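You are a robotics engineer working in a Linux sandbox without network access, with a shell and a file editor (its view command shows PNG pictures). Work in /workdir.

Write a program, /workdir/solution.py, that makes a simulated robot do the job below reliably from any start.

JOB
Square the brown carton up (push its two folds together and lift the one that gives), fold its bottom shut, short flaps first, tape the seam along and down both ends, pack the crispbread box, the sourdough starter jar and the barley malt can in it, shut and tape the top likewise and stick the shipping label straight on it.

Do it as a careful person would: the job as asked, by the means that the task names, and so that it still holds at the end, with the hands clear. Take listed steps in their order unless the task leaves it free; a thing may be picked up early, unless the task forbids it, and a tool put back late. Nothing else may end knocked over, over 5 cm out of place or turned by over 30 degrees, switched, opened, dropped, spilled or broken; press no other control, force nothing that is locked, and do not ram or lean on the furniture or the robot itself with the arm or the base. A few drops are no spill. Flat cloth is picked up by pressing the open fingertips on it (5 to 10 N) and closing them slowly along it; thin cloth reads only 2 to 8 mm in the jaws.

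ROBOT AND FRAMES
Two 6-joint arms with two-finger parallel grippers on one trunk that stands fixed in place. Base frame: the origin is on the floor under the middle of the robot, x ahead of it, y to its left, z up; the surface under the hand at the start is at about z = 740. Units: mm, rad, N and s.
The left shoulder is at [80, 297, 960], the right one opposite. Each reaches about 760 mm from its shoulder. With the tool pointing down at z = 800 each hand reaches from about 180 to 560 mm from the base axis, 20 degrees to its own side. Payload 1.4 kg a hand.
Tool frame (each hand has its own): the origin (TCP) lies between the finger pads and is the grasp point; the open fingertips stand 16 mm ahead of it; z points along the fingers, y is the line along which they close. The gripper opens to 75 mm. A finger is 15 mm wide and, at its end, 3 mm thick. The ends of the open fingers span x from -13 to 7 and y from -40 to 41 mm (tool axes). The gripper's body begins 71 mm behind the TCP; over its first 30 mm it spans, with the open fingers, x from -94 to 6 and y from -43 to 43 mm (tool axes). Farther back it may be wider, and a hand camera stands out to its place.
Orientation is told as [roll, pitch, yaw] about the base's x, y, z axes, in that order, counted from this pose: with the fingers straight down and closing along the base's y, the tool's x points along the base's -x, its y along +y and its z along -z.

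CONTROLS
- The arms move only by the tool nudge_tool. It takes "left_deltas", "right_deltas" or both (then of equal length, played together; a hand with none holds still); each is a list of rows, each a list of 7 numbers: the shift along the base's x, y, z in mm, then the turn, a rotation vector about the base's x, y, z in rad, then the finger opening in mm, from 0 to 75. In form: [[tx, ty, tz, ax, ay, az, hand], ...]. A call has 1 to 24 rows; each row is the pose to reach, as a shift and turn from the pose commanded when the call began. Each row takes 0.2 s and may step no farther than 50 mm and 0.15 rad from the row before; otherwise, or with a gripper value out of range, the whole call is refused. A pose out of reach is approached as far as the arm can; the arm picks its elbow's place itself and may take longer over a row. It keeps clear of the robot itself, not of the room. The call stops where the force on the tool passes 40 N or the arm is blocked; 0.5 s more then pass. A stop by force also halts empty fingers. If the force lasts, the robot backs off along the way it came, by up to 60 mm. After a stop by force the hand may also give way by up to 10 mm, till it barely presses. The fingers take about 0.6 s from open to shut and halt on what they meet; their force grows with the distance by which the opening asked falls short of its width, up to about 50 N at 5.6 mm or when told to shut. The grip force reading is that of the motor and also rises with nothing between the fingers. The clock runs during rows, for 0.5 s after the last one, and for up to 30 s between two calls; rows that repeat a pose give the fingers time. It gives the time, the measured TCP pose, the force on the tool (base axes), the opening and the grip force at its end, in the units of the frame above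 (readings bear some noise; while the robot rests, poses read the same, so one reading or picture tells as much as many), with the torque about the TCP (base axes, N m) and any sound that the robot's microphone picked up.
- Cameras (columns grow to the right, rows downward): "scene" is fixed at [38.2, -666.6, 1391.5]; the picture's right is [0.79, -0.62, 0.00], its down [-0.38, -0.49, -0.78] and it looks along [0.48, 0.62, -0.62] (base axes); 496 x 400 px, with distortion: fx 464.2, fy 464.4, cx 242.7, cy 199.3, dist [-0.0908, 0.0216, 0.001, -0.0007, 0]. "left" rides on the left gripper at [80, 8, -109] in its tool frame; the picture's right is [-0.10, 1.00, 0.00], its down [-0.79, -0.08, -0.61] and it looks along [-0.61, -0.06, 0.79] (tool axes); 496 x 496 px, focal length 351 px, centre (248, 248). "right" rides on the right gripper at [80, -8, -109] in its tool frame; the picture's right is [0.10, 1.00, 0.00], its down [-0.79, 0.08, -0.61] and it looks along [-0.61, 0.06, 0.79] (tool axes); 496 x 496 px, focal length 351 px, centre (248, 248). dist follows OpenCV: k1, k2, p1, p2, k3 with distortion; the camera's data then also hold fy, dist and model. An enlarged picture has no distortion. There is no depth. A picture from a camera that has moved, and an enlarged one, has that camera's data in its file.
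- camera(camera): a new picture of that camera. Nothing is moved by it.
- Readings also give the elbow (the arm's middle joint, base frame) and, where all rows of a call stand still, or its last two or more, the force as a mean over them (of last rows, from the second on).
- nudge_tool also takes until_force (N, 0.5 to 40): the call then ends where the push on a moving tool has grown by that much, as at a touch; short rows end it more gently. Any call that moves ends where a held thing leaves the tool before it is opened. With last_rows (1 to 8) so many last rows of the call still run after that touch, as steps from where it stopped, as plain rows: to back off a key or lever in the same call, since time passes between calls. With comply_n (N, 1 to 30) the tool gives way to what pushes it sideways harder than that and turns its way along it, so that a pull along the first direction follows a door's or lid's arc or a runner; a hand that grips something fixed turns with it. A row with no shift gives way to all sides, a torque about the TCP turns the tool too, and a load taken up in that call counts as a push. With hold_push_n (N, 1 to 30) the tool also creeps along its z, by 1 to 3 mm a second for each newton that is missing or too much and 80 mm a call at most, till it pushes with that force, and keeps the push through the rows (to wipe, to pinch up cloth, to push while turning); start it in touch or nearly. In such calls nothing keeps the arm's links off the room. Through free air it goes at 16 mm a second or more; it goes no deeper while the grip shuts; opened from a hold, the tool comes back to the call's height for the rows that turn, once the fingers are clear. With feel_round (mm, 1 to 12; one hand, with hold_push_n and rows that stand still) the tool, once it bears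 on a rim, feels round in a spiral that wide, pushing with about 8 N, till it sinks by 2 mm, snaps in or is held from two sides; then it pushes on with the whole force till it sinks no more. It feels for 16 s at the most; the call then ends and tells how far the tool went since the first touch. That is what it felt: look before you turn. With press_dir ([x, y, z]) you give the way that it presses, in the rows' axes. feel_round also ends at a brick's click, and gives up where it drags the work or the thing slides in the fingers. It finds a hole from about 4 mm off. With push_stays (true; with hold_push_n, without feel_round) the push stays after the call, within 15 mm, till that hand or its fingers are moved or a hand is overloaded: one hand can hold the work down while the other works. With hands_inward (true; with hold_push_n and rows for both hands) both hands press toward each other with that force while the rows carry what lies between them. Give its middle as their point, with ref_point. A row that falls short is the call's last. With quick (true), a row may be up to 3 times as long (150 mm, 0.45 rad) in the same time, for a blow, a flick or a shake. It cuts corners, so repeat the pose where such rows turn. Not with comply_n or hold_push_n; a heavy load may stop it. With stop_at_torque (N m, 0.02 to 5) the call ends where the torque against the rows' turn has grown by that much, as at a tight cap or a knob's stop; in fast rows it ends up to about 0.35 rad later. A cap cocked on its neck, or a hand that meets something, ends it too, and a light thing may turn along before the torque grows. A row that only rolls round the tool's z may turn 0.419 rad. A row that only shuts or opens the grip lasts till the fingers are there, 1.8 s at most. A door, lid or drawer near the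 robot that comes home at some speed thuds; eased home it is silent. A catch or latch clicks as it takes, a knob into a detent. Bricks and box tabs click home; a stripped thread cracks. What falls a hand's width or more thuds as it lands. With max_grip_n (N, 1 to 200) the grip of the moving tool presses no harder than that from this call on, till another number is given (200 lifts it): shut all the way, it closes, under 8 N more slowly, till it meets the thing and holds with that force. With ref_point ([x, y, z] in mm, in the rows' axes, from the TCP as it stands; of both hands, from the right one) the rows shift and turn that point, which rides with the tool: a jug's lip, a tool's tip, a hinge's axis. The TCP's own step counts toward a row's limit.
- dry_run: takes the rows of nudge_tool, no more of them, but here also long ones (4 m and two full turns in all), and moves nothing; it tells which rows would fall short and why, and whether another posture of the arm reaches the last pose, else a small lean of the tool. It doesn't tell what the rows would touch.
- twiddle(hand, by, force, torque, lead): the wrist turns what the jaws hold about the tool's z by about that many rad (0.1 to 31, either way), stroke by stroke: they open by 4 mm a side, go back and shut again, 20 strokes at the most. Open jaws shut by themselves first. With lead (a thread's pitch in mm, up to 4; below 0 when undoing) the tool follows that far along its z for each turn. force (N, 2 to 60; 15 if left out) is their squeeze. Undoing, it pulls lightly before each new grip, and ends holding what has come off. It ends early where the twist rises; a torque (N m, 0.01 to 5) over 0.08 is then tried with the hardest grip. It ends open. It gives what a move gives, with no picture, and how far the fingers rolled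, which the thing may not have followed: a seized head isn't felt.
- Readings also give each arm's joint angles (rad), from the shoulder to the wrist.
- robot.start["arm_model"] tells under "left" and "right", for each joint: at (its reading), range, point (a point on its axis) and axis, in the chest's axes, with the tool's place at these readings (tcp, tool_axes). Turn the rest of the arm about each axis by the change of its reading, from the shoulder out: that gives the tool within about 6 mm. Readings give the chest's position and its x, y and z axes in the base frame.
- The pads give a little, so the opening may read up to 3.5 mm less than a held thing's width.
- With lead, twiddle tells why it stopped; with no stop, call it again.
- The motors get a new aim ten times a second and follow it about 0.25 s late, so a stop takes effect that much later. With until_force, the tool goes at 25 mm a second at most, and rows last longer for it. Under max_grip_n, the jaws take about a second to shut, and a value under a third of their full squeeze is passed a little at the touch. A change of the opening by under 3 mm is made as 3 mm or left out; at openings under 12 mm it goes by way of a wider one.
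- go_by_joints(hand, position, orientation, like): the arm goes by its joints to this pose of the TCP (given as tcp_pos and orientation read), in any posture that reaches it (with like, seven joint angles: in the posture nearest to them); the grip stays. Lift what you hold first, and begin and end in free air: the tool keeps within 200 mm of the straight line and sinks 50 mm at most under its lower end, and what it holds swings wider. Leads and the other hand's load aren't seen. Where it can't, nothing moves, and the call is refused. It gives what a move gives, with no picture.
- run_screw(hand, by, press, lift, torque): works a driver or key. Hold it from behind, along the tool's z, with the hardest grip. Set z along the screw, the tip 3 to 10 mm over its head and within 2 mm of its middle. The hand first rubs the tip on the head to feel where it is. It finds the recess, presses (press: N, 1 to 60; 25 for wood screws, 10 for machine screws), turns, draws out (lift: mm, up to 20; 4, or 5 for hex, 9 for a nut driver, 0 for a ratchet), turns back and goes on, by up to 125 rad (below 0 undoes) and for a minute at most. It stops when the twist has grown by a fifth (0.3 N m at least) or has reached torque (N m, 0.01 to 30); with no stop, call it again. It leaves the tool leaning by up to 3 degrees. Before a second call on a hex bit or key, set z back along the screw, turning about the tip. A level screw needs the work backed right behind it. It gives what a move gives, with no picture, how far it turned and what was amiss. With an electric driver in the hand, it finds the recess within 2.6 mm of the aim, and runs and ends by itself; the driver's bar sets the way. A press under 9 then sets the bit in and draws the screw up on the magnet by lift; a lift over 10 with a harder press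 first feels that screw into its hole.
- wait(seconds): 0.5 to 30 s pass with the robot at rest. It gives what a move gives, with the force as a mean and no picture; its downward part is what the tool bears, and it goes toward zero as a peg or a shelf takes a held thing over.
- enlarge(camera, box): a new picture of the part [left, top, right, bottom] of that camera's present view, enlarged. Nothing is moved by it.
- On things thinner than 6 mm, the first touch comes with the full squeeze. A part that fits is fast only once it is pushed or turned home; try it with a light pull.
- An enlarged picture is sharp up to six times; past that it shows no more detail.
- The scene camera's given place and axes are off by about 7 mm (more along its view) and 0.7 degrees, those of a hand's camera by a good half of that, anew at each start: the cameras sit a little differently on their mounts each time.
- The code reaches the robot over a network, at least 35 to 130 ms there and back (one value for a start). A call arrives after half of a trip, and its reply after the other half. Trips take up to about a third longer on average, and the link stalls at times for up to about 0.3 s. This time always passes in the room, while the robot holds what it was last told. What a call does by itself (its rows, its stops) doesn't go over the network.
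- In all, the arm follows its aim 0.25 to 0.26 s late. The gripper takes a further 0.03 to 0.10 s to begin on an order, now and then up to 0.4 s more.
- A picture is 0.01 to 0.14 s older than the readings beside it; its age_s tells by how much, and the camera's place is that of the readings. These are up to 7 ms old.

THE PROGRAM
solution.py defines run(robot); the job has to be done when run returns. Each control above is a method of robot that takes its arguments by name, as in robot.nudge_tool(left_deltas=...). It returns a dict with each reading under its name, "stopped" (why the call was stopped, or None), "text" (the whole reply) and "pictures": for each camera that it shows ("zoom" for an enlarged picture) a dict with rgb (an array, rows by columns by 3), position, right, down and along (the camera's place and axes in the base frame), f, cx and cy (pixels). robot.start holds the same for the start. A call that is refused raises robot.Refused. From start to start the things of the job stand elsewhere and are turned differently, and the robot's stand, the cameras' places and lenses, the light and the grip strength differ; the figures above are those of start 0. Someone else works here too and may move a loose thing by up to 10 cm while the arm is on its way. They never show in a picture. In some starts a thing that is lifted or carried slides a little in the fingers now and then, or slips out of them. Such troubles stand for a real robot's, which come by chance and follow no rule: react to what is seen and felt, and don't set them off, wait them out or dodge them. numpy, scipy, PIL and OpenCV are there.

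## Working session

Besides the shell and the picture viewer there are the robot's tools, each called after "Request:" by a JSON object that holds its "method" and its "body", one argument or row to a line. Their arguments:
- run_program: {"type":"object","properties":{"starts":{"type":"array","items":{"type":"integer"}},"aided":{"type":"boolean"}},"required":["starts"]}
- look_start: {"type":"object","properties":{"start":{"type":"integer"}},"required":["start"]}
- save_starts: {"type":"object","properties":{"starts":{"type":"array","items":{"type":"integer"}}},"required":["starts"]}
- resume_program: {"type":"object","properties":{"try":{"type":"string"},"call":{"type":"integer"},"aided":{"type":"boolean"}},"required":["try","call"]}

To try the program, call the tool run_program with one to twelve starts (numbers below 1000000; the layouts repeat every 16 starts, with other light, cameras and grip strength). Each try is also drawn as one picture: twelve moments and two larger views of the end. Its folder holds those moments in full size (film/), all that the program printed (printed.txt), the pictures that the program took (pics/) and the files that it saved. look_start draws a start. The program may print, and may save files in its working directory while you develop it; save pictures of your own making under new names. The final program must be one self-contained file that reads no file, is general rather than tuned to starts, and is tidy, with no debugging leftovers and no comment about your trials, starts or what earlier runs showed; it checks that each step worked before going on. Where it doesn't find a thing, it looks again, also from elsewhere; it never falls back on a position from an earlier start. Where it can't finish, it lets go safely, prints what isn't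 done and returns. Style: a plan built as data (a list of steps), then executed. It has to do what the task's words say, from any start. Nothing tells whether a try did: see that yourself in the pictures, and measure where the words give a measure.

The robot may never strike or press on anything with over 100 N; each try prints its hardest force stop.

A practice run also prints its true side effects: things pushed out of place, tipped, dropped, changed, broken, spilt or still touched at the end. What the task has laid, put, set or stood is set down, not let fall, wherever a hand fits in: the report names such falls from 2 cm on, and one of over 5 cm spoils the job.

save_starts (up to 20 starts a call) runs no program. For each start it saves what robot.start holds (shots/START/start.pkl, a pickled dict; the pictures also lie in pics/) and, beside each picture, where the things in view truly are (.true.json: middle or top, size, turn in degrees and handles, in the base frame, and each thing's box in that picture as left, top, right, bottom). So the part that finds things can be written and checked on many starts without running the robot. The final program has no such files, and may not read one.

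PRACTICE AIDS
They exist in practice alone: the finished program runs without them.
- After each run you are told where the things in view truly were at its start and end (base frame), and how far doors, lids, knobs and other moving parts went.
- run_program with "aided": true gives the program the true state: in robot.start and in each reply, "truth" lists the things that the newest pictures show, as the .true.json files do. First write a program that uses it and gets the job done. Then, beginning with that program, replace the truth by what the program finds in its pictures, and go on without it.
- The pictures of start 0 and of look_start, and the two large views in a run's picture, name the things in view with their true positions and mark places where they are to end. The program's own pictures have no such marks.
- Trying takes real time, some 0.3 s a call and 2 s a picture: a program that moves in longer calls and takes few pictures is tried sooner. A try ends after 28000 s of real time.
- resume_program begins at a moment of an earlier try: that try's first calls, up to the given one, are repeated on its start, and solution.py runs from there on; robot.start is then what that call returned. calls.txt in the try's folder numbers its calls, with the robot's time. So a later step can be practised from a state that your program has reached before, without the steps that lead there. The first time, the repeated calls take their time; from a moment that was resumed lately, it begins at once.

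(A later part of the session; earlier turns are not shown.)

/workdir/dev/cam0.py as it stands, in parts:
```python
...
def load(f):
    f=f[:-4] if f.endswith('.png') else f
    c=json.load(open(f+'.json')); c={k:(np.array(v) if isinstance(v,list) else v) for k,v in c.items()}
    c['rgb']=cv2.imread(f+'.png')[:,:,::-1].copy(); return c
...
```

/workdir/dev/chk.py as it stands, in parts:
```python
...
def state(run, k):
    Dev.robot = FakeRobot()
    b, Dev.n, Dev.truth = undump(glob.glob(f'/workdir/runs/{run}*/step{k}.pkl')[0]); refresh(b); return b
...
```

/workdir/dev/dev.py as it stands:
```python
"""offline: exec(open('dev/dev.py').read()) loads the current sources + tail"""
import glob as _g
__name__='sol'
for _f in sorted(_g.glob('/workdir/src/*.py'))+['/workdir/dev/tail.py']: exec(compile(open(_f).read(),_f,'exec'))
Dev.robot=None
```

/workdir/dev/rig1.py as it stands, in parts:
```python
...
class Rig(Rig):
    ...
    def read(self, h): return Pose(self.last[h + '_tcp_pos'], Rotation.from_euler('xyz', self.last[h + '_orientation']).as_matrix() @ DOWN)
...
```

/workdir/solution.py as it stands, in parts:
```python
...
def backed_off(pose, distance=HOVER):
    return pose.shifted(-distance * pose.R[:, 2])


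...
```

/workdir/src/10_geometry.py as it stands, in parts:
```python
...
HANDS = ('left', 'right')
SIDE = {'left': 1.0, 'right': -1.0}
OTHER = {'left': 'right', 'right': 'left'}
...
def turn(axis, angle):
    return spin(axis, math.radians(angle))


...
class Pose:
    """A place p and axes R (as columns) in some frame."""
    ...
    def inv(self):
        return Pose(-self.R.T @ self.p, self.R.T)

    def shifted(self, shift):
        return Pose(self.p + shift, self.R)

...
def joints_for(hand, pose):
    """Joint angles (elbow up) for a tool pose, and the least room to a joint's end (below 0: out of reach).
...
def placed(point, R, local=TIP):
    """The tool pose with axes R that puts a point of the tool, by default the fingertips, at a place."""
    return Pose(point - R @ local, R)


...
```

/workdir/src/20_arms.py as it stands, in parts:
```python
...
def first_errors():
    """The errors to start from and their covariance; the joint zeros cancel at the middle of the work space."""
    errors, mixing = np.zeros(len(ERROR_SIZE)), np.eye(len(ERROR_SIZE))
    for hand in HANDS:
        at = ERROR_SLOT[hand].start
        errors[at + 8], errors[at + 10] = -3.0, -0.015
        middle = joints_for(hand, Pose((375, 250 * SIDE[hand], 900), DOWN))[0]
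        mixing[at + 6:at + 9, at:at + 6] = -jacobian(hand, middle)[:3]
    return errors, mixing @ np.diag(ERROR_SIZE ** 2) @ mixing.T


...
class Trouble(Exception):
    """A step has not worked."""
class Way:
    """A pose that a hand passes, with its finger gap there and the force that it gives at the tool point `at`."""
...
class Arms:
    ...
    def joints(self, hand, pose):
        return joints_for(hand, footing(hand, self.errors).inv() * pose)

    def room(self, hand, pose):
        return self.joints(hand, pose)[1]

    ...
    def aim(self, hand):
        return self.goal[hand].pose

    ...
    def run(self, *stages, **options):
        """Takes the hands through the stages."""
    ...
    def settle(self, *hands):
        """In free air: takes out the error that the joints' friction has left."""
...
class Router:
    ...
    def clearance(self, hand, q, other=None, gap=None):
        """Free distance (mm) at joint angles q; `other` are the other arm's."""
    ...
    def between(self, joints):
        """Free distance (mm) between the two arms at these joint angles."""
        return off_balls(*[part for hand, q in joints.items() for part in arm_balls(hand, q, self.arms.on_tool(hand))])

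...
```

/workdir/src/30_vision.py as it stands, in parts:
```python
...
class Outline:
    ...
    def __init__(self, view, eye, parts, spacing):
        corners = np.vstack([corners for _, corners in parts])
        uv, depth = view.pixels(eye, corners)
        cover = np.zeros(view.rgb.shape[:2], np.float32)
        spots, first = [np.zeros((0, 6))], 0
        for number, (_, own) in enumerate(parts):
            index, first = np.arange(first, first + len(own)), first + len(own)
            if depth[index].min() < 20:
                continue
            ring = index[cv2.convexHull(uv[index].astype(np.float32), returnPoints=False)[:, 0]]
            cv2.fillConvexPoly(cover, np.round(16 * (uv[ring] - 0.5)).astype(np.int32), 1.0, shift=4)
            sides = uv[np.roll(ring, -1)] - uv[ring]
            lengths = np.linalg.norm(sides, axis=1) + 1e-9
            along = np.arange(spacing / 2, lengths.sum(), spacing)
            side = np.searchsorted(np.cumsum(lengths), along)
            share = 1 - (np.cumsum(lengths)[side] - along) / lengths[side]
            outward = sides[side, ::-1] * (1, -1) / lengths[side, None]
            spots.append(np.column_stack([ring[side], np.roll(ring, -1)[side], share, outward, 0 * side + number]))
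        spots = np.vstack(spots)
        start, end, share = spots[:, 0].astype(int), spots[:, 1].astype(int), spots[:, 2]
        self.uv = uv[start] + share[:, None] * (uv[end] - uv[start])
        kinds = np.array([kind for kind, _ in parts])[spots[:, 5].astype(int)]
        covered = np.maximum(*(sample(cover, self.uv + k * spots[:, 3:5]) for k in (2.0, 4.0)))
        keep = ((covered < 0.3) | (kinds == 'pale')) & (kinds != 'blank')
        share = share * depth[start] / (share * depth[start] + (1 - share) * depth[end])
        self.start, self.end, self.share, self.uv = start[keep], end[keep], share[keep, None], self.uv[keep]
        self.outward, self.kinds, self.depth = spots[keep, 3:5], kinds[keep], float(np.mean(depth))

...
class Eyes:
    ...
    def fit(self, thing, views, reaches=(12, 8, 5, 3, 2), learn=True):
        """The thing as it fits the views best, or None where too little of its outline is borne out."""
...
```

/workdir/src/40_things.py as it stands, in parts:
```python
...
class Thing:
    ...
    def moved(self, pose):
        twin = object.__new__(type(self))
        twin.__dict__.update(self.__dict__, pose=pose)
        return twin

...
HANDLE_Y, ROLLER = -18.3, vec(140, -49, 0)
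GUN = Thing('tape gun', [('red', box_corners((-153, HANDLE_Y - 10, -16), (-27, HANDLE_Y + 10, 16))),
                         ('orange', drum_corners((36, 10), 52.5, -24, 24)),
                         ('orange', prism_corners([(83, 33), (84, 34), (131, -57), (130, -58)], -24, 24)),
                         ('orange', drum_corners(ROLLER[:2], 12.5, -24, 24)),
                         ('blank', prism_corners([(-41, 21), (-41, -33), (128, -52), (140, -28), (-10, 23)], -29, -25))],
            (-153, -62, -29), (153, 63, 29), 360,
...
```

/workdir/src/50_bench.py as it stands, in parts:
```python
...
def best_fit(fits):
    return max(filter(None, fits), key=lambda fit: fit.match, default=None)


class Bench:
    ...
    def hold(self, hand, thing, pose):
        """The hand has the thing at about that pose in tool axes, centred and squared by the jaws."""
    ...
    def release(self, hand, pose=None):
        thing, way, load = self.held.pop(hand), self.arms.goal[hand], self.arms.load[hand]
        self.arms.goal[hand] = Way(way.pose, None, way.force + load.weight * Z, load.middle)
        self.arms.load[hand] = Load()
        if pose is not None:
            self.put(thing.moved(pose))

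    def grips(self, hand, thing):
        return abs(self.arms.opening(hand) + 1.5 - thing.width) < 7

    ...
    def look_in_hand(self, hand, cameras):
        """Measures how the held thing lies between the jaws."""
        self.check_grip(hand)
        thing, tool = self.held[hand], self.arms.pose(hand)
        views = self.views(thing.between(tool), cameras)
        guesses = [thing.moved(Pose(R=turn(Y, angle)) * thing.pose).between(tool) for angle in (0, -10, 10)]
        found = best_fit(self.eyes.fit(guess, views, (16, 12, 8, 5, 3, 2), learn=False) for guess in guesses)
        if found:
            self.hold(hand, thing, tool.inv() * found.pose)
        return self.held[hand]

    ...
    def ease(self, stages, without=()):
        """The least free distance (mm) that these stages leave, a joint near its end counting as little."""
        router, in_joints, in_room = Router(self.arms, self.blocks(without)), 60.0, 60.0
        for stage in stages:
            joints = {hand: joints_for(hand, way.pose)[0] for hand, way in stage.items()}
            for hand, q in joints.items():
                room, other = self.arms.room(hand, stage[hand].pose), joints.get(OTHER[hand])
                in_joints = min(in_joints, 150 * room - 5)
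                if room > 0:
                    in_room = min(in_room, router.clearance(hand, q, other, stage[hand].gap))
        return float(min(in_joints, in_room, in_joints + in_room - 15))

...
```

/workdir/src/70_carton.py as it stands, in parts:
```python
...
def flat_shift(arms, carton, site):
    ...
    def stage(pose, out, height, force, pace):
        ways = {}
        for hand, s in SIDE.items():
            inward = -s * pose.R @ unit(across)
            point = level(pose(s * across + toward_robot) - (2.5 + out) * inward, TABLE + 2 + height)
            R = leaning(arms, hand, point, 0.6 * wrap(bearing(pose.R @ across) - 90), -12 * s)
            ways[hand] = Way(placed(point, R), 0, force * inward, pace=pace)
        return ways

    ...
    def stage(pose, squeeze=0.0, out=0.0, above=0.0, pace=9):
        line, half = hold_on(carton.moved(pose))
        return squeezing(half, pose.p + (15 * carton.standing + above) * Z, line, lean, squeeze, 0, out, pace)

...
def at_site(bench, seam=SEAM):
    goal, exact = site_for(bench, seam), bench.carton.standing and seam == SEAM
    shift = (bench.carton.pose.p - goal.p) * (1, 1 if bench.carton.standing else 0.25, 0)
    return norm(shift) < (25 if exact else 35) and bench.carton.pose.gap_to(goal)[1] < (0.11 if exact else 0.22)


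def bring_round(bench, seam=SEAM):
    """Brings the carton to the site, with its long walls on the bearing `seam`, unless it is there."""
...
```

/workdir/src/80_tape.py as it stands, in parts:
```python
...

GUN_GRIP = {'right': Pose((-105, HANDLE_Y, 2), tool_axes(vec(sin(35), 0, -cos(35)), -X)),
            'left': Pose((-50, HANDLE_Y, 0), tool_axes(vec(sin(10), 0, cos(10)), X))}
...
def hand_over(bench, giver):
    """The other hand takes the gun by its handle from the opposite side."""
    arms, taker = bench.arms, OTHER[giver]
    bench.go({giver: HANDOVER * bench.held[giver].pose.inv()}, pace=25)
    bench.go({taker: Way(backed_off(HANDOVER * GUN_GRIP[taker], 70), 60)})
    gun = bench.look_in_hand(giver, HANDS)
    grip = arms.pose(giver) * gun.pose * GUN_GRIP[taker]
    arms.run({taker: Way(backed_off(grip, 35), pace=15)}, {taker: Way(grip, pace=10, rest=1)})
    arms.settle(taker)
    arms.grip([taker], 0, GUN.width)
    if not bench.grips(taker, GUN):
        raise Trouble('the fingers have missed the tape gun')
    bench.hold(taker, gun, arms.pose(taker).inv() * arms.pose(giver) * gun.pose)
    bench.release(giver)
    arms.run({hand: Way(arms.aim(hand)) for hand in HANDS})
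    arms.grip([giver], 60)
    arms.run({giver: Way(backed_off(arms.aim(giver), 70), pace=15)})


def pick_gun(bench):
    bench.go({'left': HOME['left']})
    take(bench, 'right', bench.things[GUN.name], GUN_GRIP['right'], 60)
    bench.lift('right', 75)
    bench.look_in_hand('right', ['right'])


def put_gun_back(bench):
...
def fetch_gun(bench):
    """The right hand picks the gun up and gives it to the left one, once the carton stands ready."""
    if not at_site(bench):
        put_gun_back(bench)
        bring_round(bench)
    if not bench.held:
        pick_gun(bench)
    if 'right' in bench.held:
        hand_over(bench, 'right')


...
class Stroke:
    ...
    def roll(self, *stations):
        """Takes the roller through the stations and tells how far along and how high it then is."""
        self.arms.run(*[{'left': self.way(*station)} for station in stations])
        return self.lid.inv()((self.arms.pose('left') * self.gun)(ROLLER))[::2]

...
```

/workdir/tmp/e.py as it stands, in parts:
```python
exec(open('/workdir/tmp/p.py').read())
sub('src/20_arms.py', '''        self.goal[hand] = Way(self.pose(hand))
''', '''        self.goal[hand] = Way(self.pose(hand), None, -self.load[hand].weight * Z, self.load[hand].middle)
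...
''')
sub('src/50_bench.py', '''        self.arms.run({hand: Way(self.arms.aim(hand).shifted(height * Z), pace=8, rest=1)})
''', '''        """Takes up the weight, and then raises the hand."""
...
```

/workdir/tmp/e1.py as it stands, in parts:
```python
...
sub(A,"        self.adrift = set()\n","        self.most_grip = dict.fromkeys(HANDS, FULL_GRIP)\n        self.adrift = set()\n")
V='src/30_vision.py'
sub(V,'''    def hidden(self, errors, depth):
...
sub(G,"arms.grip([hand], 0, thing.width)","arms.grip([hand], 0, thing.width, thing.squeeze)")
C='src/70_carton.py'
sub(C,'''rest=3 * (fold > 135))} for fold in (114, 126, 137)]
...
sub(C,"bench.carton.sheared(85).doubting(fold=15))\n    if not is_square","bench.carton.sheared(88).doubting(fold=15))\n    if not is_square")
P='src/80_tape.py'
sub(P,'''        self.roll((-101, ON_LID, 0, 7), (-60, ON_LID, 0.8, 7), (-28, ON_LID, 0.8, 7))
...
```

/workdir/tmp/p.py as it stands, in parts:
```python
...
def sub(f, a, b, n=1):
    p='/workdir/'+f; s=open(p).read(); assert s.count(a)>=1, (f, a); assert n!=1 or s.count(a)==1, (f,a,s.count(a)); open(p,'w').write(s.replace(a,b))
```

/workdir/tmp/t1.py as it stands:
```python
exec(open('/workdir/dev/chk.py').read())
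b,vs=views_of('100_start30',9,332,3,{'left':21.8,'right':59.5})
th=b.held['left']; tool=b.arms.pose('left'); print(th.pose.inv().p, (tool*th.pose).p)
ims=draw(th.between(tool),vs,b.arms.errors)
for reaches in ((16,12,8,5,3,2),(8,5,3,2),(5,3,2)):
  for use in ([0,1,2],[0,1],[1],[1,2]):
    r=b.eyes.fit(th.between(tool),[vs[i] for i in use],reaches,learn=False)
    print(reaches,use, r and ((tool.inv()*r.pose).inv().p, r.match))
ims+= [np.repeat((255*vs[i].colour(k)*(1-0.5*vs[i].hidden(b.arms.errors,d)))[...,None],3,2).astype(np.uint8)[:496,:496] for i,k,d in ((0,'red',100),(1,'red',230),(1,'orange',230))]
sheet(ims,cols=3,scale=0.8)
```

View /workdir/tmp/a.png

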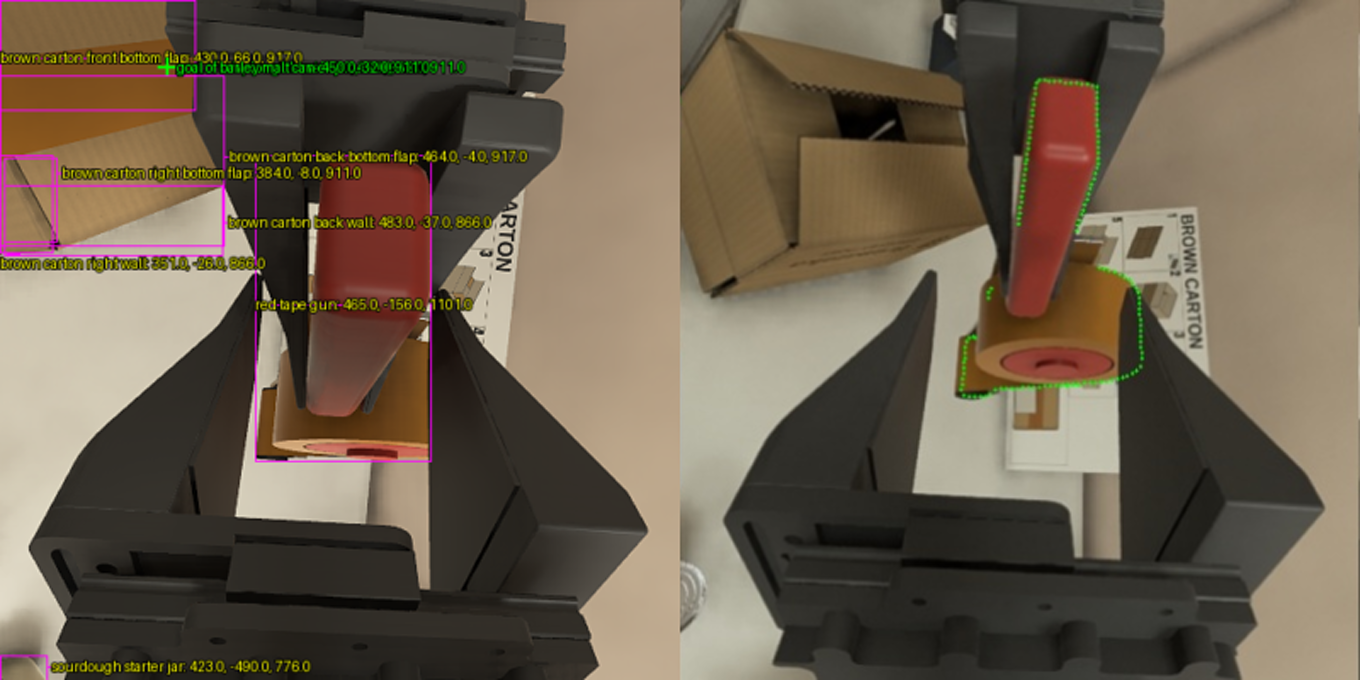

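```bash
cd /workdir; awk '/== step 1 /,/== step 3 /' runs/100_start30/log.txt | grep -v "tip=" | cut -c1-200; awk '/== step 4 /,/== step 5 /' runs/100_start30/log.txt | cut -c1-220;  awk '/== step 1 /,/== step 2 /' runs/100_start27/log.txt | cut -c1-200 | head -20; grep -A8 "^edge" runs/100_start27/log.txt | cut -c1-200
```

```text
== step 1 after call 29 clock 32.9 real 85 clear a place for the carton
[32] see barley malt can [428.1 -264.2 775.0] yaw -0.0 | err [2.1 1.8 0.0] yaw 50.0 tilt 0 m=0.92 moved 0
[43] see barley malt can [363.9 -341.1 775.0] yaw 0.0 | err [1.9 0.9 0.0] yaw 50.0 tilt 0 m=0.94 moved 3
[46] see crispbread box [399.9 181.1 773.0] yaw 11.8 | err [3.9 0.1 0.0] yaw -168.0 tilt 0 m=0.99 moved 5
[57] see crispbread box [393.4 334.2 773.0] yaw 6.4 | err [3.4 0.2 0.0] yaw -174.0 tilt 0 m=1.00 moved 3
== step 2 after call 57 clock 87.5 real 158 lay the carton ready
[61] see carton [528.9 -108.2 746.1] yaw -19.5 fold 2 flaps [[0, 0, 0, 0], [0, 0, 0, 0]] | err [0.4 2.3 -0.5] 0.4deg fold 2  m=0.98 moved 1
[66] see carton [528.9 -109.2 746.1] yaw -19.5 fold 2 flaps [[0, 0, 0, 0], [0, 0, 0, 0]] | err [0.4 1.3 -0.5] 0.4deg fold 2  m=0.96 moved 1
[73] see carton [448.7 -24.0 746.1] yaw -45.9 fold 2 flaps [[0, 0, 0, 0], [0, 0, 0, 0]] | err [0.5 0.9 -0.5] 0.3deg fold 2  m=0.97 moved 6
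[78] see carton [448.7 -24.3 746.1] yaw -46.2 fold 2 flaps [[0, 0, 0, 0], [0, 0, 0, 0]] | err [0.6 0.6 -0.5] 0.0deg fold 2  m=0.96 moved 0
[88] see carton [420.2 15.6 746.1] yaw -64.3 fold 2 flaps [[0, 0, 0, 0], [0, 0, 0, 0]] | err [-0.5 1.0 -0.5] 0.2deg fold 2  m=0.97 moved 54
[93] see carton [420.4 15.9 746.1] yaw -64.6 fold 2 flaps [[0, 0, 0, 0], [0, 0, 0, 0]] | err [-0.3 1.3 -0.5] 0.1deg fold 2  m=0.98 moved 0
[102] see carton [424.3 19.4 746.1] yaw -65.6 fold 2 flaps [[0, 0, 0, 0], [0, 0, 0, 0]] | err [-0.9 1.1 -0.5] 0.1deg fold 2  m=0.96 moved 56
[107] see carton [424.8 19.4 746.1] yaw -65.9 fold 2 flaps [[0, 0, 0, 0], [0, 0, 0, 0]] | err [-0.5 1.1 -0.5] 0.1deg fold 2  m=0.97 moved 0
[116] see carton [427.5 19.4 746.1] yaw -67.2 fold 2 flaps [[0, 0, 0, 0], [0, 0, 0, 0]] | err [-0.2 1.3 -0.5] 0.2deg fold 2  m=0.97 moved 54
[121] see carton [427.8 19.4 746.1] yaw -67.4 fold 2 flaps [[0, 0, 0, 0], [0, 0, 0, 0]] | err [0.1 1.4 -0.5] 0.4deg fold 2  m=0.99 moved 0
[130] see carton [423.8 44.2 746.1] yaw -68.0 fold 2 flaps [[0, 0, 0, 0], [0, 0, 0, 0]] | err [-0.5 0.6 -0.5] 0.3deg fold 2  m=0.96 moved 79
[135] see carton [423.8 44.4 746.1] yaw -68.2 fold 2 flaps [[0, 0, 0, 0], [0, 0, 0, 0]] | err [-0.5 0.7 -0.5] 0.1deg fold 2  m=0.98 moved 0
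TROUBLE 2 Trouble('the flat carton does not come round') lay_ready:1647
[140]  true [423.2 70.7 746.6] ex[ 33 -94   0] ey[94 33  0] yaw -70.7 fold 2 
Could not lay the carton ready: the flat carton does not come round.
== recover after call 140
[148] see carton [423.0 72.0 746.1] yaw -70.9 fold 2 flaps [[0, 0, 0, 0], [0, 0, 0, 0]] | err [-0.1 1.2 -0.5] 0.2deg fold 2  m=0.98 moved 105
   recovered; held {} packed set()
== step 2 after call 148 clock 229.5 real 395 lay the carton ready
[152] see carton [423.0 71.7 746.1] yaw -70.8 fold 2 flaps [[0, 0, 0, 0], [0, 0, 0, 0]] | err [-0.2 1.0 -0.5] 0.2deg fold 2  m=0.99 moved 0
[157] see carton [423.1 71.8 746.1] yaw -70.9 fold 2 flaps [[0, 0, 0, 0], [0, 0, 0, 0]] | err [-0.1 1.0 -0.5] 0.3deg fold 2  m=0.99 moved 0
[165] see carton [446.9 -31.0 746.1] yaw -89.7 fold 2 flaps [[0, 0, 0, 0], [0, 0, 0, 0]] | err [-0.3 2.0 -0.5] 0.3deg fold 2  m=0.99 moved 3
== step 3 after call 165 clock 255.0 real 441 square the carton up
== step 4 after call 187 clock 301.2 real 528 stand the carton bottom up
[188] l [390.1 116.7 982.0] Fy -1.5 r [391.6 -63.1 964.7] Fy 1.8 | on [-91.6 -58.1 163.7] [88.1 -62.0 146.4] fold 88 ex[   3 -100    0] ey[100   3   0]
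[188]  l tip=[390.1 116.7 982.0] e=[-2.5 1.8 -0.1] eR=[0.5 0.2 -0.2] F=[4.2 -1.5 1.4] gap=0.0
[188]  r tip=[391.6 -63.1 964.7] e=[1.4 -0.1 0.8] eR=[-0.1 -0.4 -0.1] F=[4.1 1.8 3.1] gap=0.0
[189] l [413.3 172.7 835.1] Fy 1.4 r [421.9 -119.8 833.6] Fy -1.0 | on [-146.9 -33.2 16.7] [145.8 -33.4 15.3] fold 88 ex[   3 -100    0] ey[100   3   0]
[190] l [414.0 173.1 835.2] Fy 0.6 r [422.7 -119.2 834.3] Fy 0.1 | on [-147.3 -32.6 16.9] [145.2 -32.6 16.0] fold 88 ex[   3 -100    0] ey[100   3   0]
[193] see carton [451.0 27.7 818.5] yaw -88.5 fold 88 flaps [[0, 0, 0, 0], [0, 0, 0, 0]] | err [0.1 0.8 0.2] 0.2deg fold 88  m=0.88 moved 1
[194] l [414.7 141.6 823.0] Fy 7.0 r [421.5 -87.8 823.0] Fy -8.1 | on [-116.9 -33.5 4.7] [112.5 -35.9 4.7] fold 88 ex[   4 -100    0] ey[100   4   0]
[195] l [416.2 141.8 940.0] Fy 7.8 r [422.0 -88.9 940.1] Fy -8.2 | on [-115.6 -42.1 9.1] [115.1 -42.8 7.8] fold 80 ex[   3 -100    0] ey[-10   0 -99]
[196] l [460.3 112.9 907.0] Fy 10.1 r [461.8 -114.1 906.9] Fy -8.4 | on [-114.2 -40.0 10.3] [112.8 -39.9 7.2] fold 79 ex[   2 -100    0] ey[   0    0 -100]
[197] l [460.9 117.0 903.8] Fy 1.5 r [459.2 -115.9 902.9] Fy -1.4 | on [-117.7 -37.8 10.9] [115.1 -36.9 4.5] fold 79 ex[   2 -100    0] ey[   0    0 -100]
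[198] l [462.3 149.3 906.8] Fy -0.7 r [462.3 -149.6 908.5] Fy 0.2 | on [-150.6 -40.8 15.5] [148.2 -42.5 6.6] fold 79 ex[   3 -100    0] ey[   0    0 -100]
[198]  l tip=[461.9 148.6 906.5] e=[0.0 -1.2 0.0] eR=[-0.2 0.1 0.0] F=[-0.1 -0.7 -2.4] gap=0.0
[198]  r tip=[461.8 -149.0 908.2] e=[-0.0 0.9 1.7] eR=[0.2 0.1 -0.3] F=[0.0 0.2 -2.4] gap=0.0
[199] l [340.6 34.8 1012.7] Fy -2.3 r [392.2 -98.5 1009.8] Fy -0.2 | on [-39.8 -146.7 -109.5] [95.0 -143.8 -61.9] fold 79 ex[   3 -100    0] ey[   0    0 -100]
[200] l [339.2 40.1 1012.1] Fy -3.7 r [394.0 -101.4 1008.2] Fy -0.6 | on [-45.2 -146.1 -110.8] [98.0 -142.2 -60.3] fold 79 ex[   3 -100    0] ey[   0    0 -100]
[203] see carton [451.1 0.9 865.7] yaw -88.4 fold 79 flaps [[0, 0, 0, 0], [0, 0, 0, 0]] | err [-0.2 2.6 -0.3] 0.1deg fold 79  m=0.91 moved 4
   least room step 4 0.12 r J4
== step 5 after call 203 clock 333.1 real 584 fold the short bottom flaps
== step 1 after call 29 clock 33.0 real 88 clear a place for the carton
[32] see barley malt can [563.7 -226.9 775.0] yaw -0.0 | err [1.7 -0.9 0.0] yaw -42.0 tilt 0 m=0.89 moved 98
[36] see barley malt can [564.7 -227.7 775.0] yaw -0.0 | err [2.7 -1.7 0.0] yaw -42.0 tilt 0 m=0.92 moved 1
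TROUBLE 1 Trouble('there is no room for the fingers at the barley malt can') take:1484 < move_aside:1529 < clear_place:1574
[36]  true [535.7 91.9 746.6] ex[ 90 -44   0] ey[44 90  0] yaw -26.1 fold 2 
Could not clear a place for the carton: there is no room for the fingers at the barley malt can.
== recover after call 36
[37]  l tip=[234.9 322.0 946.9] e=[-0.7 -0.4 -0.8] eR=[-0.1 0.4 0.1] F=[-3.2 -0.6 -3.0] gap=75.1
[38]  l tip=[237.1 322.1 986.3] e=[1.4 -0.4 -1.4] eR=[0.0 -0.2 0.1] F=[-3.0 1.0 -2.2] gap=75.1
[39]  r tip=[560.7 -228.0 820.8] e=[-1.2 -0.1 1.5] eR=[-0.0 0.1 0.1] F=[9.9 1.7 -0.4] gap=75.1
[43] see carton [537.7 90.9 746.1] yaw -26.4 fold 2 flaps [[0, 0, 0, 0], [0, 0, 0, 0]] | err [2.0 -1.0 -0.5] 0.3deg fold 2  m=0.99 moved 2
   recovered; held {} packed set()
== step 1 after call 43 clock 68.4 real 122 clear a place for the carton
[46] see barley malt can [564.0 -227.7 775.0] yaw -0.0 | err [2.0 -1.7 0.0] yaw -42.0 tilt 0 m=0.90 moved 1
[47]  r tip=[573.5 -227.4 777.6] e=[1.1 0.3 1.6] eR=[-0.1 -0.2 -0.1] F=[-6.4 -0.7 1.0] gap=75.1
[48]  r tip=[577.9 -227.5 778.8] e=[5.3 0.2 2.7] eR=[-0.0 -1.1 0.1] F=[-5.3 -1.1 1.3] gap=51.1
[49]  r tip=[578.3 -227.3 779.6] e=[5.6 0.4 2.4] eR=[0.0 -1.1 0.1] F=[-2.5 -0.2 -2.5] gap=51.1
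[50]  r tip=[573.7 -228.2 800.0] e=[1.3 -0.5 2.0] eR=[-0.2 -0.2 0.1] F=[0.4 -0.1 -4.3] gap=51.1
[52]  r tip=[545.3 -386.0 779.2] e=[-4.3 -1.0 0.5] eR=[0.2 0.8 -0.1] F=[0.7 0.6 6.4] gap=51.1
[53]  r tip=[546.4 -386.3 776.8] e=[-3.3 -1.2 -1.9] eR=[-0.0 0.6 -0.1] F=[-2.1 0.8 2.2] gap=75.1
edge 305.0 ends [-410.1 467.3]
   carton [536.0 91.1 746.1] yaw -26.5 fold 2 flaps [[0, 0, 0, 0], [0, 0, 0, 0]] | err [-0.9 -1.6 -0.1] 0.4deg fold 2  m=0.99
   tape gun [741.8 -268.2 769.0] yaw -0.4 | err [2.8 -1.2 0.0] yaw 0.0 tilt 0 (old) m=0.75
   label feeder [525.7 390.0 815.0] yaw -22.6 | err [-0.3 -2.0 0.0] yaw -113.0 tilt 0 m=0.78
   crispbread box [378.6 396.3 773.0] yaw 47.5 | err [-0.4 -1.7 0.0] yaw -132.0 tilt 0 m=0.55
   sourdough starter jar [425.4 -383.1 776.0] yaw 0.0 | err [-0.6 -3.1 0.0] yaw -8.0 tilt 0 m=0.73
   barley malt can [476.9 -272.5 775.0] yaw -0.0 | err [1.9 -1.5 0.0] yaw -49.0 tilt 0 m=0.82
== step 1 after call 29 clock 33.0 real 88 clear a place for the carton
[32] see barley malt can [563.7 -226.9 775.0] yaw -0.0 | err [1.7 -0.9 0.0] yaw -42.0 tilt 0 m=0.89 moved 98
```

```bash
cd /workdir; awk '/== step 2 /,/== step 3 /' runs/100_start30/log.txt | cut -c1-170 | sed -n 1,75p; python3 - <<'E'
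exec(open('/workdir/dev/chk.py').read())
b=state('100_start30',2); print(b.flat_site,b.edge)
E
```

```text
== step 2 after call 57 clock 87.5 real 158 lay the carton ready
[61] see carton [528.9 -108.2 746.1] yaw -19.5 fold 2 flaps [[0, 0, 0, 0], [0, 0, 0, 0]] | err [0.4 2.3 -0.5] 0.4deg fold 2  m=0.98 moved 1
[62]  l tip=[469.1 -9.1 892.3] e=[-2.0 -3.8 0.7] eR=[-0.3 -0.1 -0.7] F=[-8.0 3.8 -0.7] gap=0.0
[62]  r tip=[459.2 -169.6 909.5] e=[-1.5 0.6 -0.2] eR=[-0.0 0.5 0.3] F=[-4.3 -2.1 -1.5] gap=0.0
[66] see carton [528.9 -109.2 746.1] yaw -19.5 fold 2 flaps [[0, 0, 0, 0], [0, 0, 0, 0]] | err [0.4 1.3 -0.5] 0.4deg fold 2  m=0.96 moved 1
[67]  l tip=[541.3 38.7 753.3] e=[0.8 1.1 -0.7] eR=[0.3 -0.1 0.4] F=[0.5 -0.6 1.7] gap=0.0
[67]  r tip=[445.0 -229.1 753.0] e=[-0.5 1.3 -1.0] eR=[0.3 0.3 -0.1] F=[0.5 0.6 2.3] gap=0.0
[69]  l tip=[546.0 82.6 805.0] e=[1.7 -2.7 2.9] eR=[-0.3 -0.3 -0.3] F=[-0.2 -0.5 -2.2] gap=0.0
[69]  r tip=[318.5 -87.0 803.5] e=[7.0 -2.8 1.3] eR=[-0.7 -1.6 -0.7] F=[-0.4 -0.1 -2.5] gap=0.0
[73] see carton [448.7 -24.0 746.1] yaw -45.9 fold 2 flaps [[0, 0, 0, 0], [0, 0, 0, 0]] | err [0.5 0.9 -0.5] 0.3deg fold 2  m=0.97 moved 6
[74]  l tip=[405.2 51.6 910.7] e=[0.5 2.1 0.9] eR=[0.5 -0.1 0.1] F=[4.8 -2.8 -0.1] gap=0.0
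[74]  r tip=[380.0 -126.0 893.7] e=[-1.5 0.7 2.2] eR=[0.0 -0.1 0.1] F=[0.4 1.5 -2.3] gap=0.0
[78] see carton [448.7 -24.3 746.1] yaw -46.2 fold 2 flaps [[0, 0, 0, 0], [0, 0, 0, 0]] | err [0.6 0.6 -0.5] 0.0deg fold 2  m=0.96 moved 0
[79]  l tip=[298.6 118.4 752.2] e=[-4.3 3.1 -1.7] eR=[0.7 0.5 -0.1] F=[0.0 -1.6 2.5] gap=0.0
[79]  r tip=[580.8 -176.1 751.9] e=[-1.0 -0.2 -2.0] eR=[-0.2 0.4 -0.3] F=[-9.6 -2.1 1.8] gap=0.0
[80]  l tip=[307.7 110.2 756.3] e=[4.5 -4.7 2.2] eR=[-0.8 -0.7 -0.2] F=[-2.2 0.3 1.6] gap=0.0
[80]  r tip=[583.7 -174.2 754.9] e=[1.8 1.6 0.8] eR=[0.3 -0.3 -0.1] F=[10.5 1.2 -2.5] gap=0.0
[81]  l tip=[300.1 117.3 751.4] e=[-2.8 2.1 -2.6] eR=[0.5 0.4 0.1] F=[0.2 -1.2 1.9] gap=0.0
[81]  r tip=[579.6 -175.5 754.0] e=[-2.2 0.3 -0.0] eR=[0.0 0.1 0.3] F=[9.8 1.3 -1.9] gap=0.0
[84]  l tip=[441.8 166.7 805.6] e=[0.4 -6.2 3.4] eR=[-1.9 -0.4 -0.7] F=[-0.7 -0.7 -2.4] gap=0.0
[84]  r tip=[440.8 -226.4 805.0] e=[-0.5 6.5 2.9] eR=[1.8 -0.4 0.7] F=[-0.4 1.1 -3.1] gap=0.0
[88] see carton [420.2 15.6 746.1] yaw -64.3 fold 2 flaps [[0, 0, 0, 0], [0, 0, 0, 0]] | err [-0.5 1.0 -0.5] 0.2deg fold 2  m=0.97 moved 54
[89]  l tip=[404.7 50.1 912.1] e=[0.0 0.8 2.2] eR=[0.2 -0.2 -0.3] F=[2.7 0.3 -1.0] gap=0.0
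[89]  r tip=[382.1 -125.5 893.5] e=[0.5 1.1 1.9] eR=[0.3 -0.2 0.1] F=[5.1 0.8 1.1] gap=0.0
[93] see carton [420.4 15.9 746.1] yaw -64.6 fold 2 flaps [[0, 0, 0, 0], [0, 0, 0, 0]] | err [-0.3 1.3 -0.5] 0.1deg fold 2  m=0.98 moved 0
[94]  l tip=[330.8 199.9 752.2] e=[-2.9 1.9 -1.7] eR=[0.4 0.8 -0.0] F=[0.6 -0.3 2.3] gap=0.0
[94]  r tip=[506.2 -167.5 752.8] e=[-0.7 -1.3 -1.1] eR=[-0.5 0.4 -0.3] F=[1.0 0.3 2.3] gap=0.0
[95]  l tip=[337.8 196.5 755.2] e=[3.7 -1.3 1.0] eR=[-0.4 -1.0 0.1] F=[4.4 -1.1 -1.8] gap=0.0
[95]  r tip=[506.6 -165.6 752.9] e=[-0.4 0.3 -1.1] eR=[0.3 -0.1 0.1] F=[5.9 1.3 -0.6] gap=0.0
[96]  l tip=[332.9 198.5 753.2] e=[-0.9 0.6 -0.8] eR=[0.1 0.0 0.2] F=[-0.2 -0.4 2.2] gap=0.0
[98]  l tip=[451.8 165.4 805.3] e=[1.7 -7.5 3.2] eR=[-2.1 -0.3 -0.5] F=[-0.1 0.0 -2.6] gap=0.0
[98]  r tip=[450.6 -225.5 804.4] e=[0.5 7.4 2.2] eR=[2.1 -0.6 0.6] F=[0.1 0.9 -2.3] gap=0.0
[102] see carton [424.3 19.4 746.1] yaw -65.6 fold 2 flaps [[0, 0, 0, 0], [0, 0, 0, 0]] | err [-0.9 1.1 -0.5] 0.1deg fold 2  m=0.96 moved 56
[103]  l tip=[404.6 50.7 912.1] e=[-0.1 1.4 2.2] eR=[0.2 -0.5 -0.2] F=[-0.9 0.3 -2.3] gap=0.0
[103]  r tip=[381.6 -125.4 894.0] e=[-0.1 1.1 2.5] eR=[0.4 -0.4 0.1] F=[2.9 0.4 0.4] gap=0.0
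[107] see carton [424.8 19.4 746.1] yaw -65.9 fold 2 flaps [[0, 0, 0, 0], [0, 0, 0, 0]] | err [-0.5 1.1 -0.5] 0.1deg fold 2  m=0.97 moved 0
[108]  l tip=[338.5 204.6 752.1] e=[-3.8 1.2 -1.8] eR=[0.4 0.6 -0.1] F=[-0.2 -0.9 1.9] gap=0.0
[108]  r tip=[505.8 -165.9 753.0] e=[-1.3 -1.3 -1.0] eR=[-0.4 0.2 -0.2] F=[0.6 -0.5 2.0] gap=0.0
[109]  l tip=[347.7 200.8 755.1] e=[5.1 -2.4 1.1] eR=[-0.4 -0.7 -0.2] F=[-3.8 -0.4 1.7] gap=0.0
[109]  r tip=[507.3 -164.5 752.8] e=[0.2 -0.0 -1.2] eR=[0.1 -0.1 0.1] F=[-7.5 -1.6 0.9] gap=0.0
[110]  l tip=[341.6 204.2 753.6] e=[-0.8 0.7 -0.4] eR=[0.4 0.3 -0.1] F=[4.2 -1.2 -1.7] gap=0.0
[112]  l tip=[450.8 166.3 805.1] e=[0.8 -6.6 2.9] eR=[-2.0 -0.3 -0.9] F=[-0.4 -1.0 -2.6] gap=0.0
[112]  r tip=[451.4 -225.4 806.5] e=[1.3 7.4 4.3] eR=[2.1 -0.6 0.6] F=[-0.3 0.5 -2.5] gap=0.0
[116] see carton [427.5 19.4 746.1] yaw -67.2 fold 2 flaps [[0, 0, 0, 0], [0, 0, 0, 0]] | err [-0.2 1.3 -0.5] 0.2deg fold 2  m=0.97 moved 54
[117]  l tip=[404.6 50.7 913.9] e=[-0.1 1.3 4.1] eR=[0.2 -0.4 -0.2] F=[-0.8 -0.2 -2.0] gap=0.0
[117]  r tip=[381.2 -124.8 893.5] e=[-0.4 1.7 1.9] eR=[0.4 -0.5 0.3] F=[2.4 2.0 0.0] gap=0.0
[121] see carton [427.8 19.4 746.1] yaw -67.4 fold 2 flaps [[0, 0, 0, 0], [0, 0, 0, 0]] | err [0.1 1.4 -0.5] 0.4deg fold 2  m=0.99 moved 0
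[122]  l tip=[346.9 207.2 752.7] e=[-3.3 1.6 -1.3] eR=[0.4 0.6 0.3] F=[0.2 -0.7 2.3] gap=0.0
[122]  r tip=[503.4 -167.9 752.8] e=[-1.8 -1.2 -1.1] eR=[-0.5 0.5 -0.3] F=[0.1 -0.1 1.9] gap=0.0
[123]  l tip=[352.8 204.8 753.4] e=[2.3 -0.6 -0.6] eR=[-0.2 -0.6 -0.2] F=[-3.0 0.8 0.7] gap=0.0
[123]  r tip=[505.2 -166.4 751.5] e=[-0.1 0.1 -2.5] eR=[0.1 -0.1 0.1] F=[-1.6 -0.1 2.3] gap=0.0
[124]  l tip=[352.1 204.0 756.1] e=[1.7 -1.3 2.1] eR=[-0.4 -0.1 0.0] F=[-0.9 -0.4 -3.1] gap=0.0
[124]  r tip=[505.9 -165.8 755.9] e=[0.6 0.7 1.9] eR=[0.2 -0.1 0.2] F=[0.7 0.4 -3.7] gap=0.0
[126]  l tip=[451.9 164.6 807.2] e=[1.8 -8.3 5.0] eR=[-2.2 -0.6 -0.6] F=[-0.9 -0.7 -1.9] gap=0.0
[126]  r tip=[452.4 -224.4 805.9] e=[2.3 8.5 3.7] eR=[2.1 -0.5 0.5] F=[0.2 1.7 -2.7] gap=0.0
[130] see carton [423.8 44.2 746.1] yaw -68.0 fold 2 flaps [[0, 0, 0, 0], [0, 0, 0, 0]] | err [-0.5 0.6 -0.5] 0.3deg fold 2  m=0.96 moved 79
[131]  l tip=[404.2 49.6 912.2] e=[-0.5 0.3 2.3] eR=[0.2 -0.3 -0.4] F=[0.1 0.0 -2.4] gap=0.0
[131]  r tip=[382.2 -124.5 894.4] e=[0.6 2.0 2.9] eR=[0.3 -0.5 0.3] F=[4.1 2.5 1.2] gap=0.0
[135] see carton [423.8 44.4 746.1] yaw -68.2 fold 2 flaps [[0, 0, 0, 0], [0, 0, 0, 0]] | err [-0.5 0.7 -0.5] 0.1deg fold 2  m=0.98 moved 0
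[136]  l tip=[345.6 232.4 752.1] e=[-3.2 0.8 -1.8] eR=[0.6 0.6 0.1] F=[0.7 -0.4 1.8] gap=0.0
[136]  r tip=[497.8 -143.5 753.4] e=[-1.0 -0.7 -0.5] eR=[-0.2 0.3 -0.2] F=[0.7 0.6 1.2] gap=0.0
[137]  l tip=[352.2 230.4 754.0] e=[3.2 -0.8 -0.1] eR=[-0.5 -0.5 -0.1] F=[-3.7 -0.7 1.5] gap=0.0
[138]  l tip=[348.0 232.6 753.9] e=[-0.9 1.1 -0.1] eR=[0.0 -0.1 -0.0] F=[4.4 -1.4 -2.4] gap=0.0
[140]  l tip=[451.9 167.4 805.5] e=[1.8 -5.5 3.3] eR=[-2.2 -0.5 -0.6] F=[0.0 -0.5 -3.2] gap=0.0
[140]  r tip=[451.8 -225.9 805.8] e=[1.7 7.0 3.7] eR=[1.9 -0.4 0.3] F=[-1.3 1.4 -2.6] gap=0.0
TROUBLE 2 Trouble('the flat carton does not come round') lay_ready:1647
[140]  true [423.2 70.7 746.6] ex[ 33 -94   0] ey[94 33  0] yaw -70.7 fold 2 
Could not lay the carton ready: the flat carton does not come round.
== recover after call 140
[141]  l tip=[453.2 166.9 807.8] e=[1.2 -0.3 2.3] eR=[-0.4 -0.5 -0.3] F=[1.9 -0.6 -1.5] gap=0.0
[142]  l tip=[444.4 181.9 899.6] e=[1.0 -0.1 1.5] eR=[-0.4 -0.7 -0.0] F=[-1.6 -1.4 -1.1] gap=0.0
[143]  r tip=[449.0 -225.5 809.3] e=[-0.2 1.1 2.7] eR=[0.2 0.3 0.2] F=[-0.7 0.0 -1.8] gap=0.0
[144]  r tip=[443.2 -239.8 900.8] e=[1.7 1.2 1.5] eR=[0.1 -0.4 -0.0] F=[0.3 0.9 -2.8] gap=0.0
[148] see carton [423.0 72.0 746.1] yaw -70.9 fold 2 flaps [[0, 0, 0, 0], [0, 0, 0, 0]] | err [-0.1 1.2 -0.5] 0.2deg fold 2  m=0.98 moved 105
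   recovered; held {} packed set()
[450. -30. 740.] 305.0
```

```bash
cd /workdir; python3 - <<'E'
exec(open('/workdir/tmp/p.py').read())
sub('src/70_carton.py','''            ways[hand] = Way(placed(point, R), 0, force * inward, pace=pace)
''','''            at_low_fold = s * across[0] < 0 and not height
            ways[hand] = Way(placed(point, R), 0, force * inward - 1.3 * at_low_fold * Z, pace=pace)
''')
sub('src/80_tape.py','''Pose((-105, HANDLE_Y, 2),''','''Pose((-115, HANDLE_Y, 3),''')
sub('src/80_tape.py','''    grip = arms.pose(giver) * gun.pose * GUN_GRIP[taker]
    arms.run({taker: Way(backed_off(grip, 35), pace=15)}, {taker: Way(grip, pace=10, rest=1)})
    arms.settle(taker)
    arms.grip([taker], 0, GUN.width)
    if not bench.grips(taker, GUN):
        raise Trouble('the fingers have missed the tape gun')
    bench.hold(taker, gun, arms.pose(taker).inv() * arms.pose(giver) * gun.pose)
    bench.release(giver)
    arms.run({hand: Way(arms.aim(hand)) for hand in HANDS})
    arms.grip([giver], 60)
    arms.run({giver: Way(backed_off(arms.aim(giver), 70), pace=15)})
''','''    crowding = 68 - abs(gun.pose.inv().p[0] - GUN_GRIP[taker].p[0])
    shift = np.clip(crowding, 0, 3 if taker == 'left' else 22) * SIDE[taker] * X
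    grip = arms.pose(giver) * gun.pose * GUN_GRIP[taker].shifted(shift)
    arms.run({taker: Way(backed_off(grip, 35), pace=15)}, {taker: Way(grip, pace=10, rest=1)})
    arms.settle(taker)
    arms.grip([taker], 0, GUN.width)
    taken = bench.grips(taker, GUN)
    if taken:
        bench.hold(taker, gun, arms.pose(taker).inv() * arms.pose(giver) * gun.pose)
        bench.release(giver)
        arms.run({hand: Way(arms.aim(hand)) for hand in HANDS})
    arms.grip(bench.free, 60)
    arms.run({hand: Way(backed_off(arms.aim(hand), 70), pace=15) for hand in bench.free})
    if not taken:
        raise Trouble('the fingers have missed the tape gun')
''')
sub('src/80_tape.py','''    if not at_site(bench):
        put_gun_back(bench)
        bring_round(bench)
    if not bench.held:
        pick_gun(bench)
    if 'right' in bench.held:
        hand_over(bench, 'right')
''','''    if 'right' in bench.held or not at_site(bench):
        put_gun_back(bench)
        bring_round(bench)
    if not bench.held:
        pick_gun(bench)
        hand_over(bench, 'right')
''')
sub('src/20_arms.py','''        for hand in HANDS:
            pose, along = self.pose(hand), self.pose(hand).R[:, 2]''','''        for hand in sorted(HANDS, key=lambda hand: self.load[hand].weight):
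            pose, along = self.pose(hand), self.pose(hand).R[:, 2]''')
sub('src/50_bench.py','''                room, other = self.arms.room(hand, stage[hand].pose), joints.get(OTHER[hand])
                in_joints = min(in_joints, 150 * room - 5)
                if room > 0:
                    in_room = min(in_room, router.clearance(hand, q, other, stage[hand].gap))
''','''                room, idle = self.arms.room(hand, stage[hand].pose), OTHER[hand]
                others = [joints.get(idle)]
                if idle in self.held and idle not in stage:
                    others = [joints_for(idle, pose)[0] for pose in (self.arms.aim(idle), self.arms.sent[idle])]
                in_joints = min(in_joints, 150 * room - 5)
                if room > 0:
                    in_room = min(in_room, *[router.clearance(hand, q, other, stage[hand].gap) for other in others])
''')
sub('src/50_bench.py','''        guesses = [thing.moved(Pose(R=turn(Y, angle)) * thing.pose).between(tool) for angle in (0, -10, 10)]
        found = best_fit(self.eyes.fit(guess, views, (16, 12, 8, 5, 3, 2), learn=False) for guess in guesses)
        if found:
''','''        found = None
        for angle in (0, -10, 10):
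            guess = thing.moved(Pose(R=turn(Y, angle)) * thing.pose).between(tool)
            other = self.eyes.fit(guess, views, (16, 12, 8, 5, 3, 2), learn=False)
            if other and other.match > (found.match + 0.2 if found else 0):
                found = other
        if found:
''')
sub('src/30_vision.py','''        for number, (_, own) in enumerate(parts):
            index, first = np.arange(first, first + len(own)), first + len(own)
            if depth[index].min() < 20:
                continue
''','''        for number, (kind, own) in enumerate(parts):
            index, first = np.arange(first, first + len(own)), first + len(own)
            if (depth[index].max() if kind == 'blank' else depth[index].min()) < 20:
                continue
''')
sub('src/30_vision.py','''            sides = uv[np.roll(ring, -1)] - uv[ring]
''','''            if kind == 'blank':
                continue
            sides = uv[np.roll(ring, -1)] - uv[ring]
''')
sub('src/30_vision.py','''        keep = ((covered < 0.3) | (kinds == 'pale')) & (kinds != 'blank')
''','''        keep = (covered < 0.3) | (kinds == 'pale')
''')
E
dev/build; rm -f tmp/a.png; python3 tmp/t1.py; grep -n "def draw" -A8 dev/dev.py | head -3; cat dev/dev.py | head -20
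```

```text
2697 lines
[-52.5 -18.3   4.3] [ 486.5 -138.8 1070.4]
(16, 12, 8, 5, 3, 2) [0, 1, 2] (array([-50.7, -18.3,   3.7]), np.float64(0.7592592592592593))
(16, 12, 8, 5, 3, 2) [0, 1] (array([-50.7, -18.3,   3.9]), np.float64(0.7285714285714285))
(16, 12, 8, 5, 3, 2) [1] (array([-49.2, -18.3,   4.2]), np.float64(0.5348837209302325))
(16, 12, 8, 5, 3, 2) [1, 2] (array([-50.3, -18.3,   4.2]), np.float64(0.6455696202531646))
(8, 5, 3, 2) [0, 1, 2] (array([-50.6, -18.3,   3.7]), np.float64(0.7592592592592593))
(8, 5, 3, 2) [0, 1] (array([-50.7, -18.3,   4. ]), np.float64(0.7246376811594203))
(8, 5, 3, 2) [1] (array([-49.2, -18.3,   4.2]), np.float64(0.5348837209302325))
(8, 5, 3, 2) [1, 2] (array([-50.2, -18.3,   4.3]), np.float64(0.6410256410256411))
(5, 3, 2) [0, 1, 2] (array([-50.6, -18.3,   3.6]), np.float64(0.7614678899082569))
(5, 3, 2) [0, 1] (array([-50.8, -18.3,   4.1]), np.float64(0.7142857142857143))
(5, 3, 2) [1] (array([-49.2, -18.3,   4.2]), np.float64(0.5454545454545454))
(5, 3, 2) [1, 2] (array([-50.2, -18.3,   4.3]), np.float64(0.6410256410256411))
"""offline: exec(open('dev/dev.py').read()) loads the current sources + tail"""
import glob as _g
__name__='sol'
for _f in sorted(_g.glob('/workdir/src/*.py'))+['/workdir/dev/tail.py']: exec(compile(open(_f).read(),_f,'exec'))
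Dev.robot=None
```

```bash
cd /workdir; sed -i 's/found.match + 0.2 if found/found.match + 0.12 if found/' src/50_bench.py; dev/build; python3 dev/dry.py 0 2>&1 | tail -5
```

```text
2697 lines
dry 0 calls 532 pictures 137 sim s 875 cpu 26
   least room step 4 0.11 r J4
   least room step 21 0.10 l J4
```

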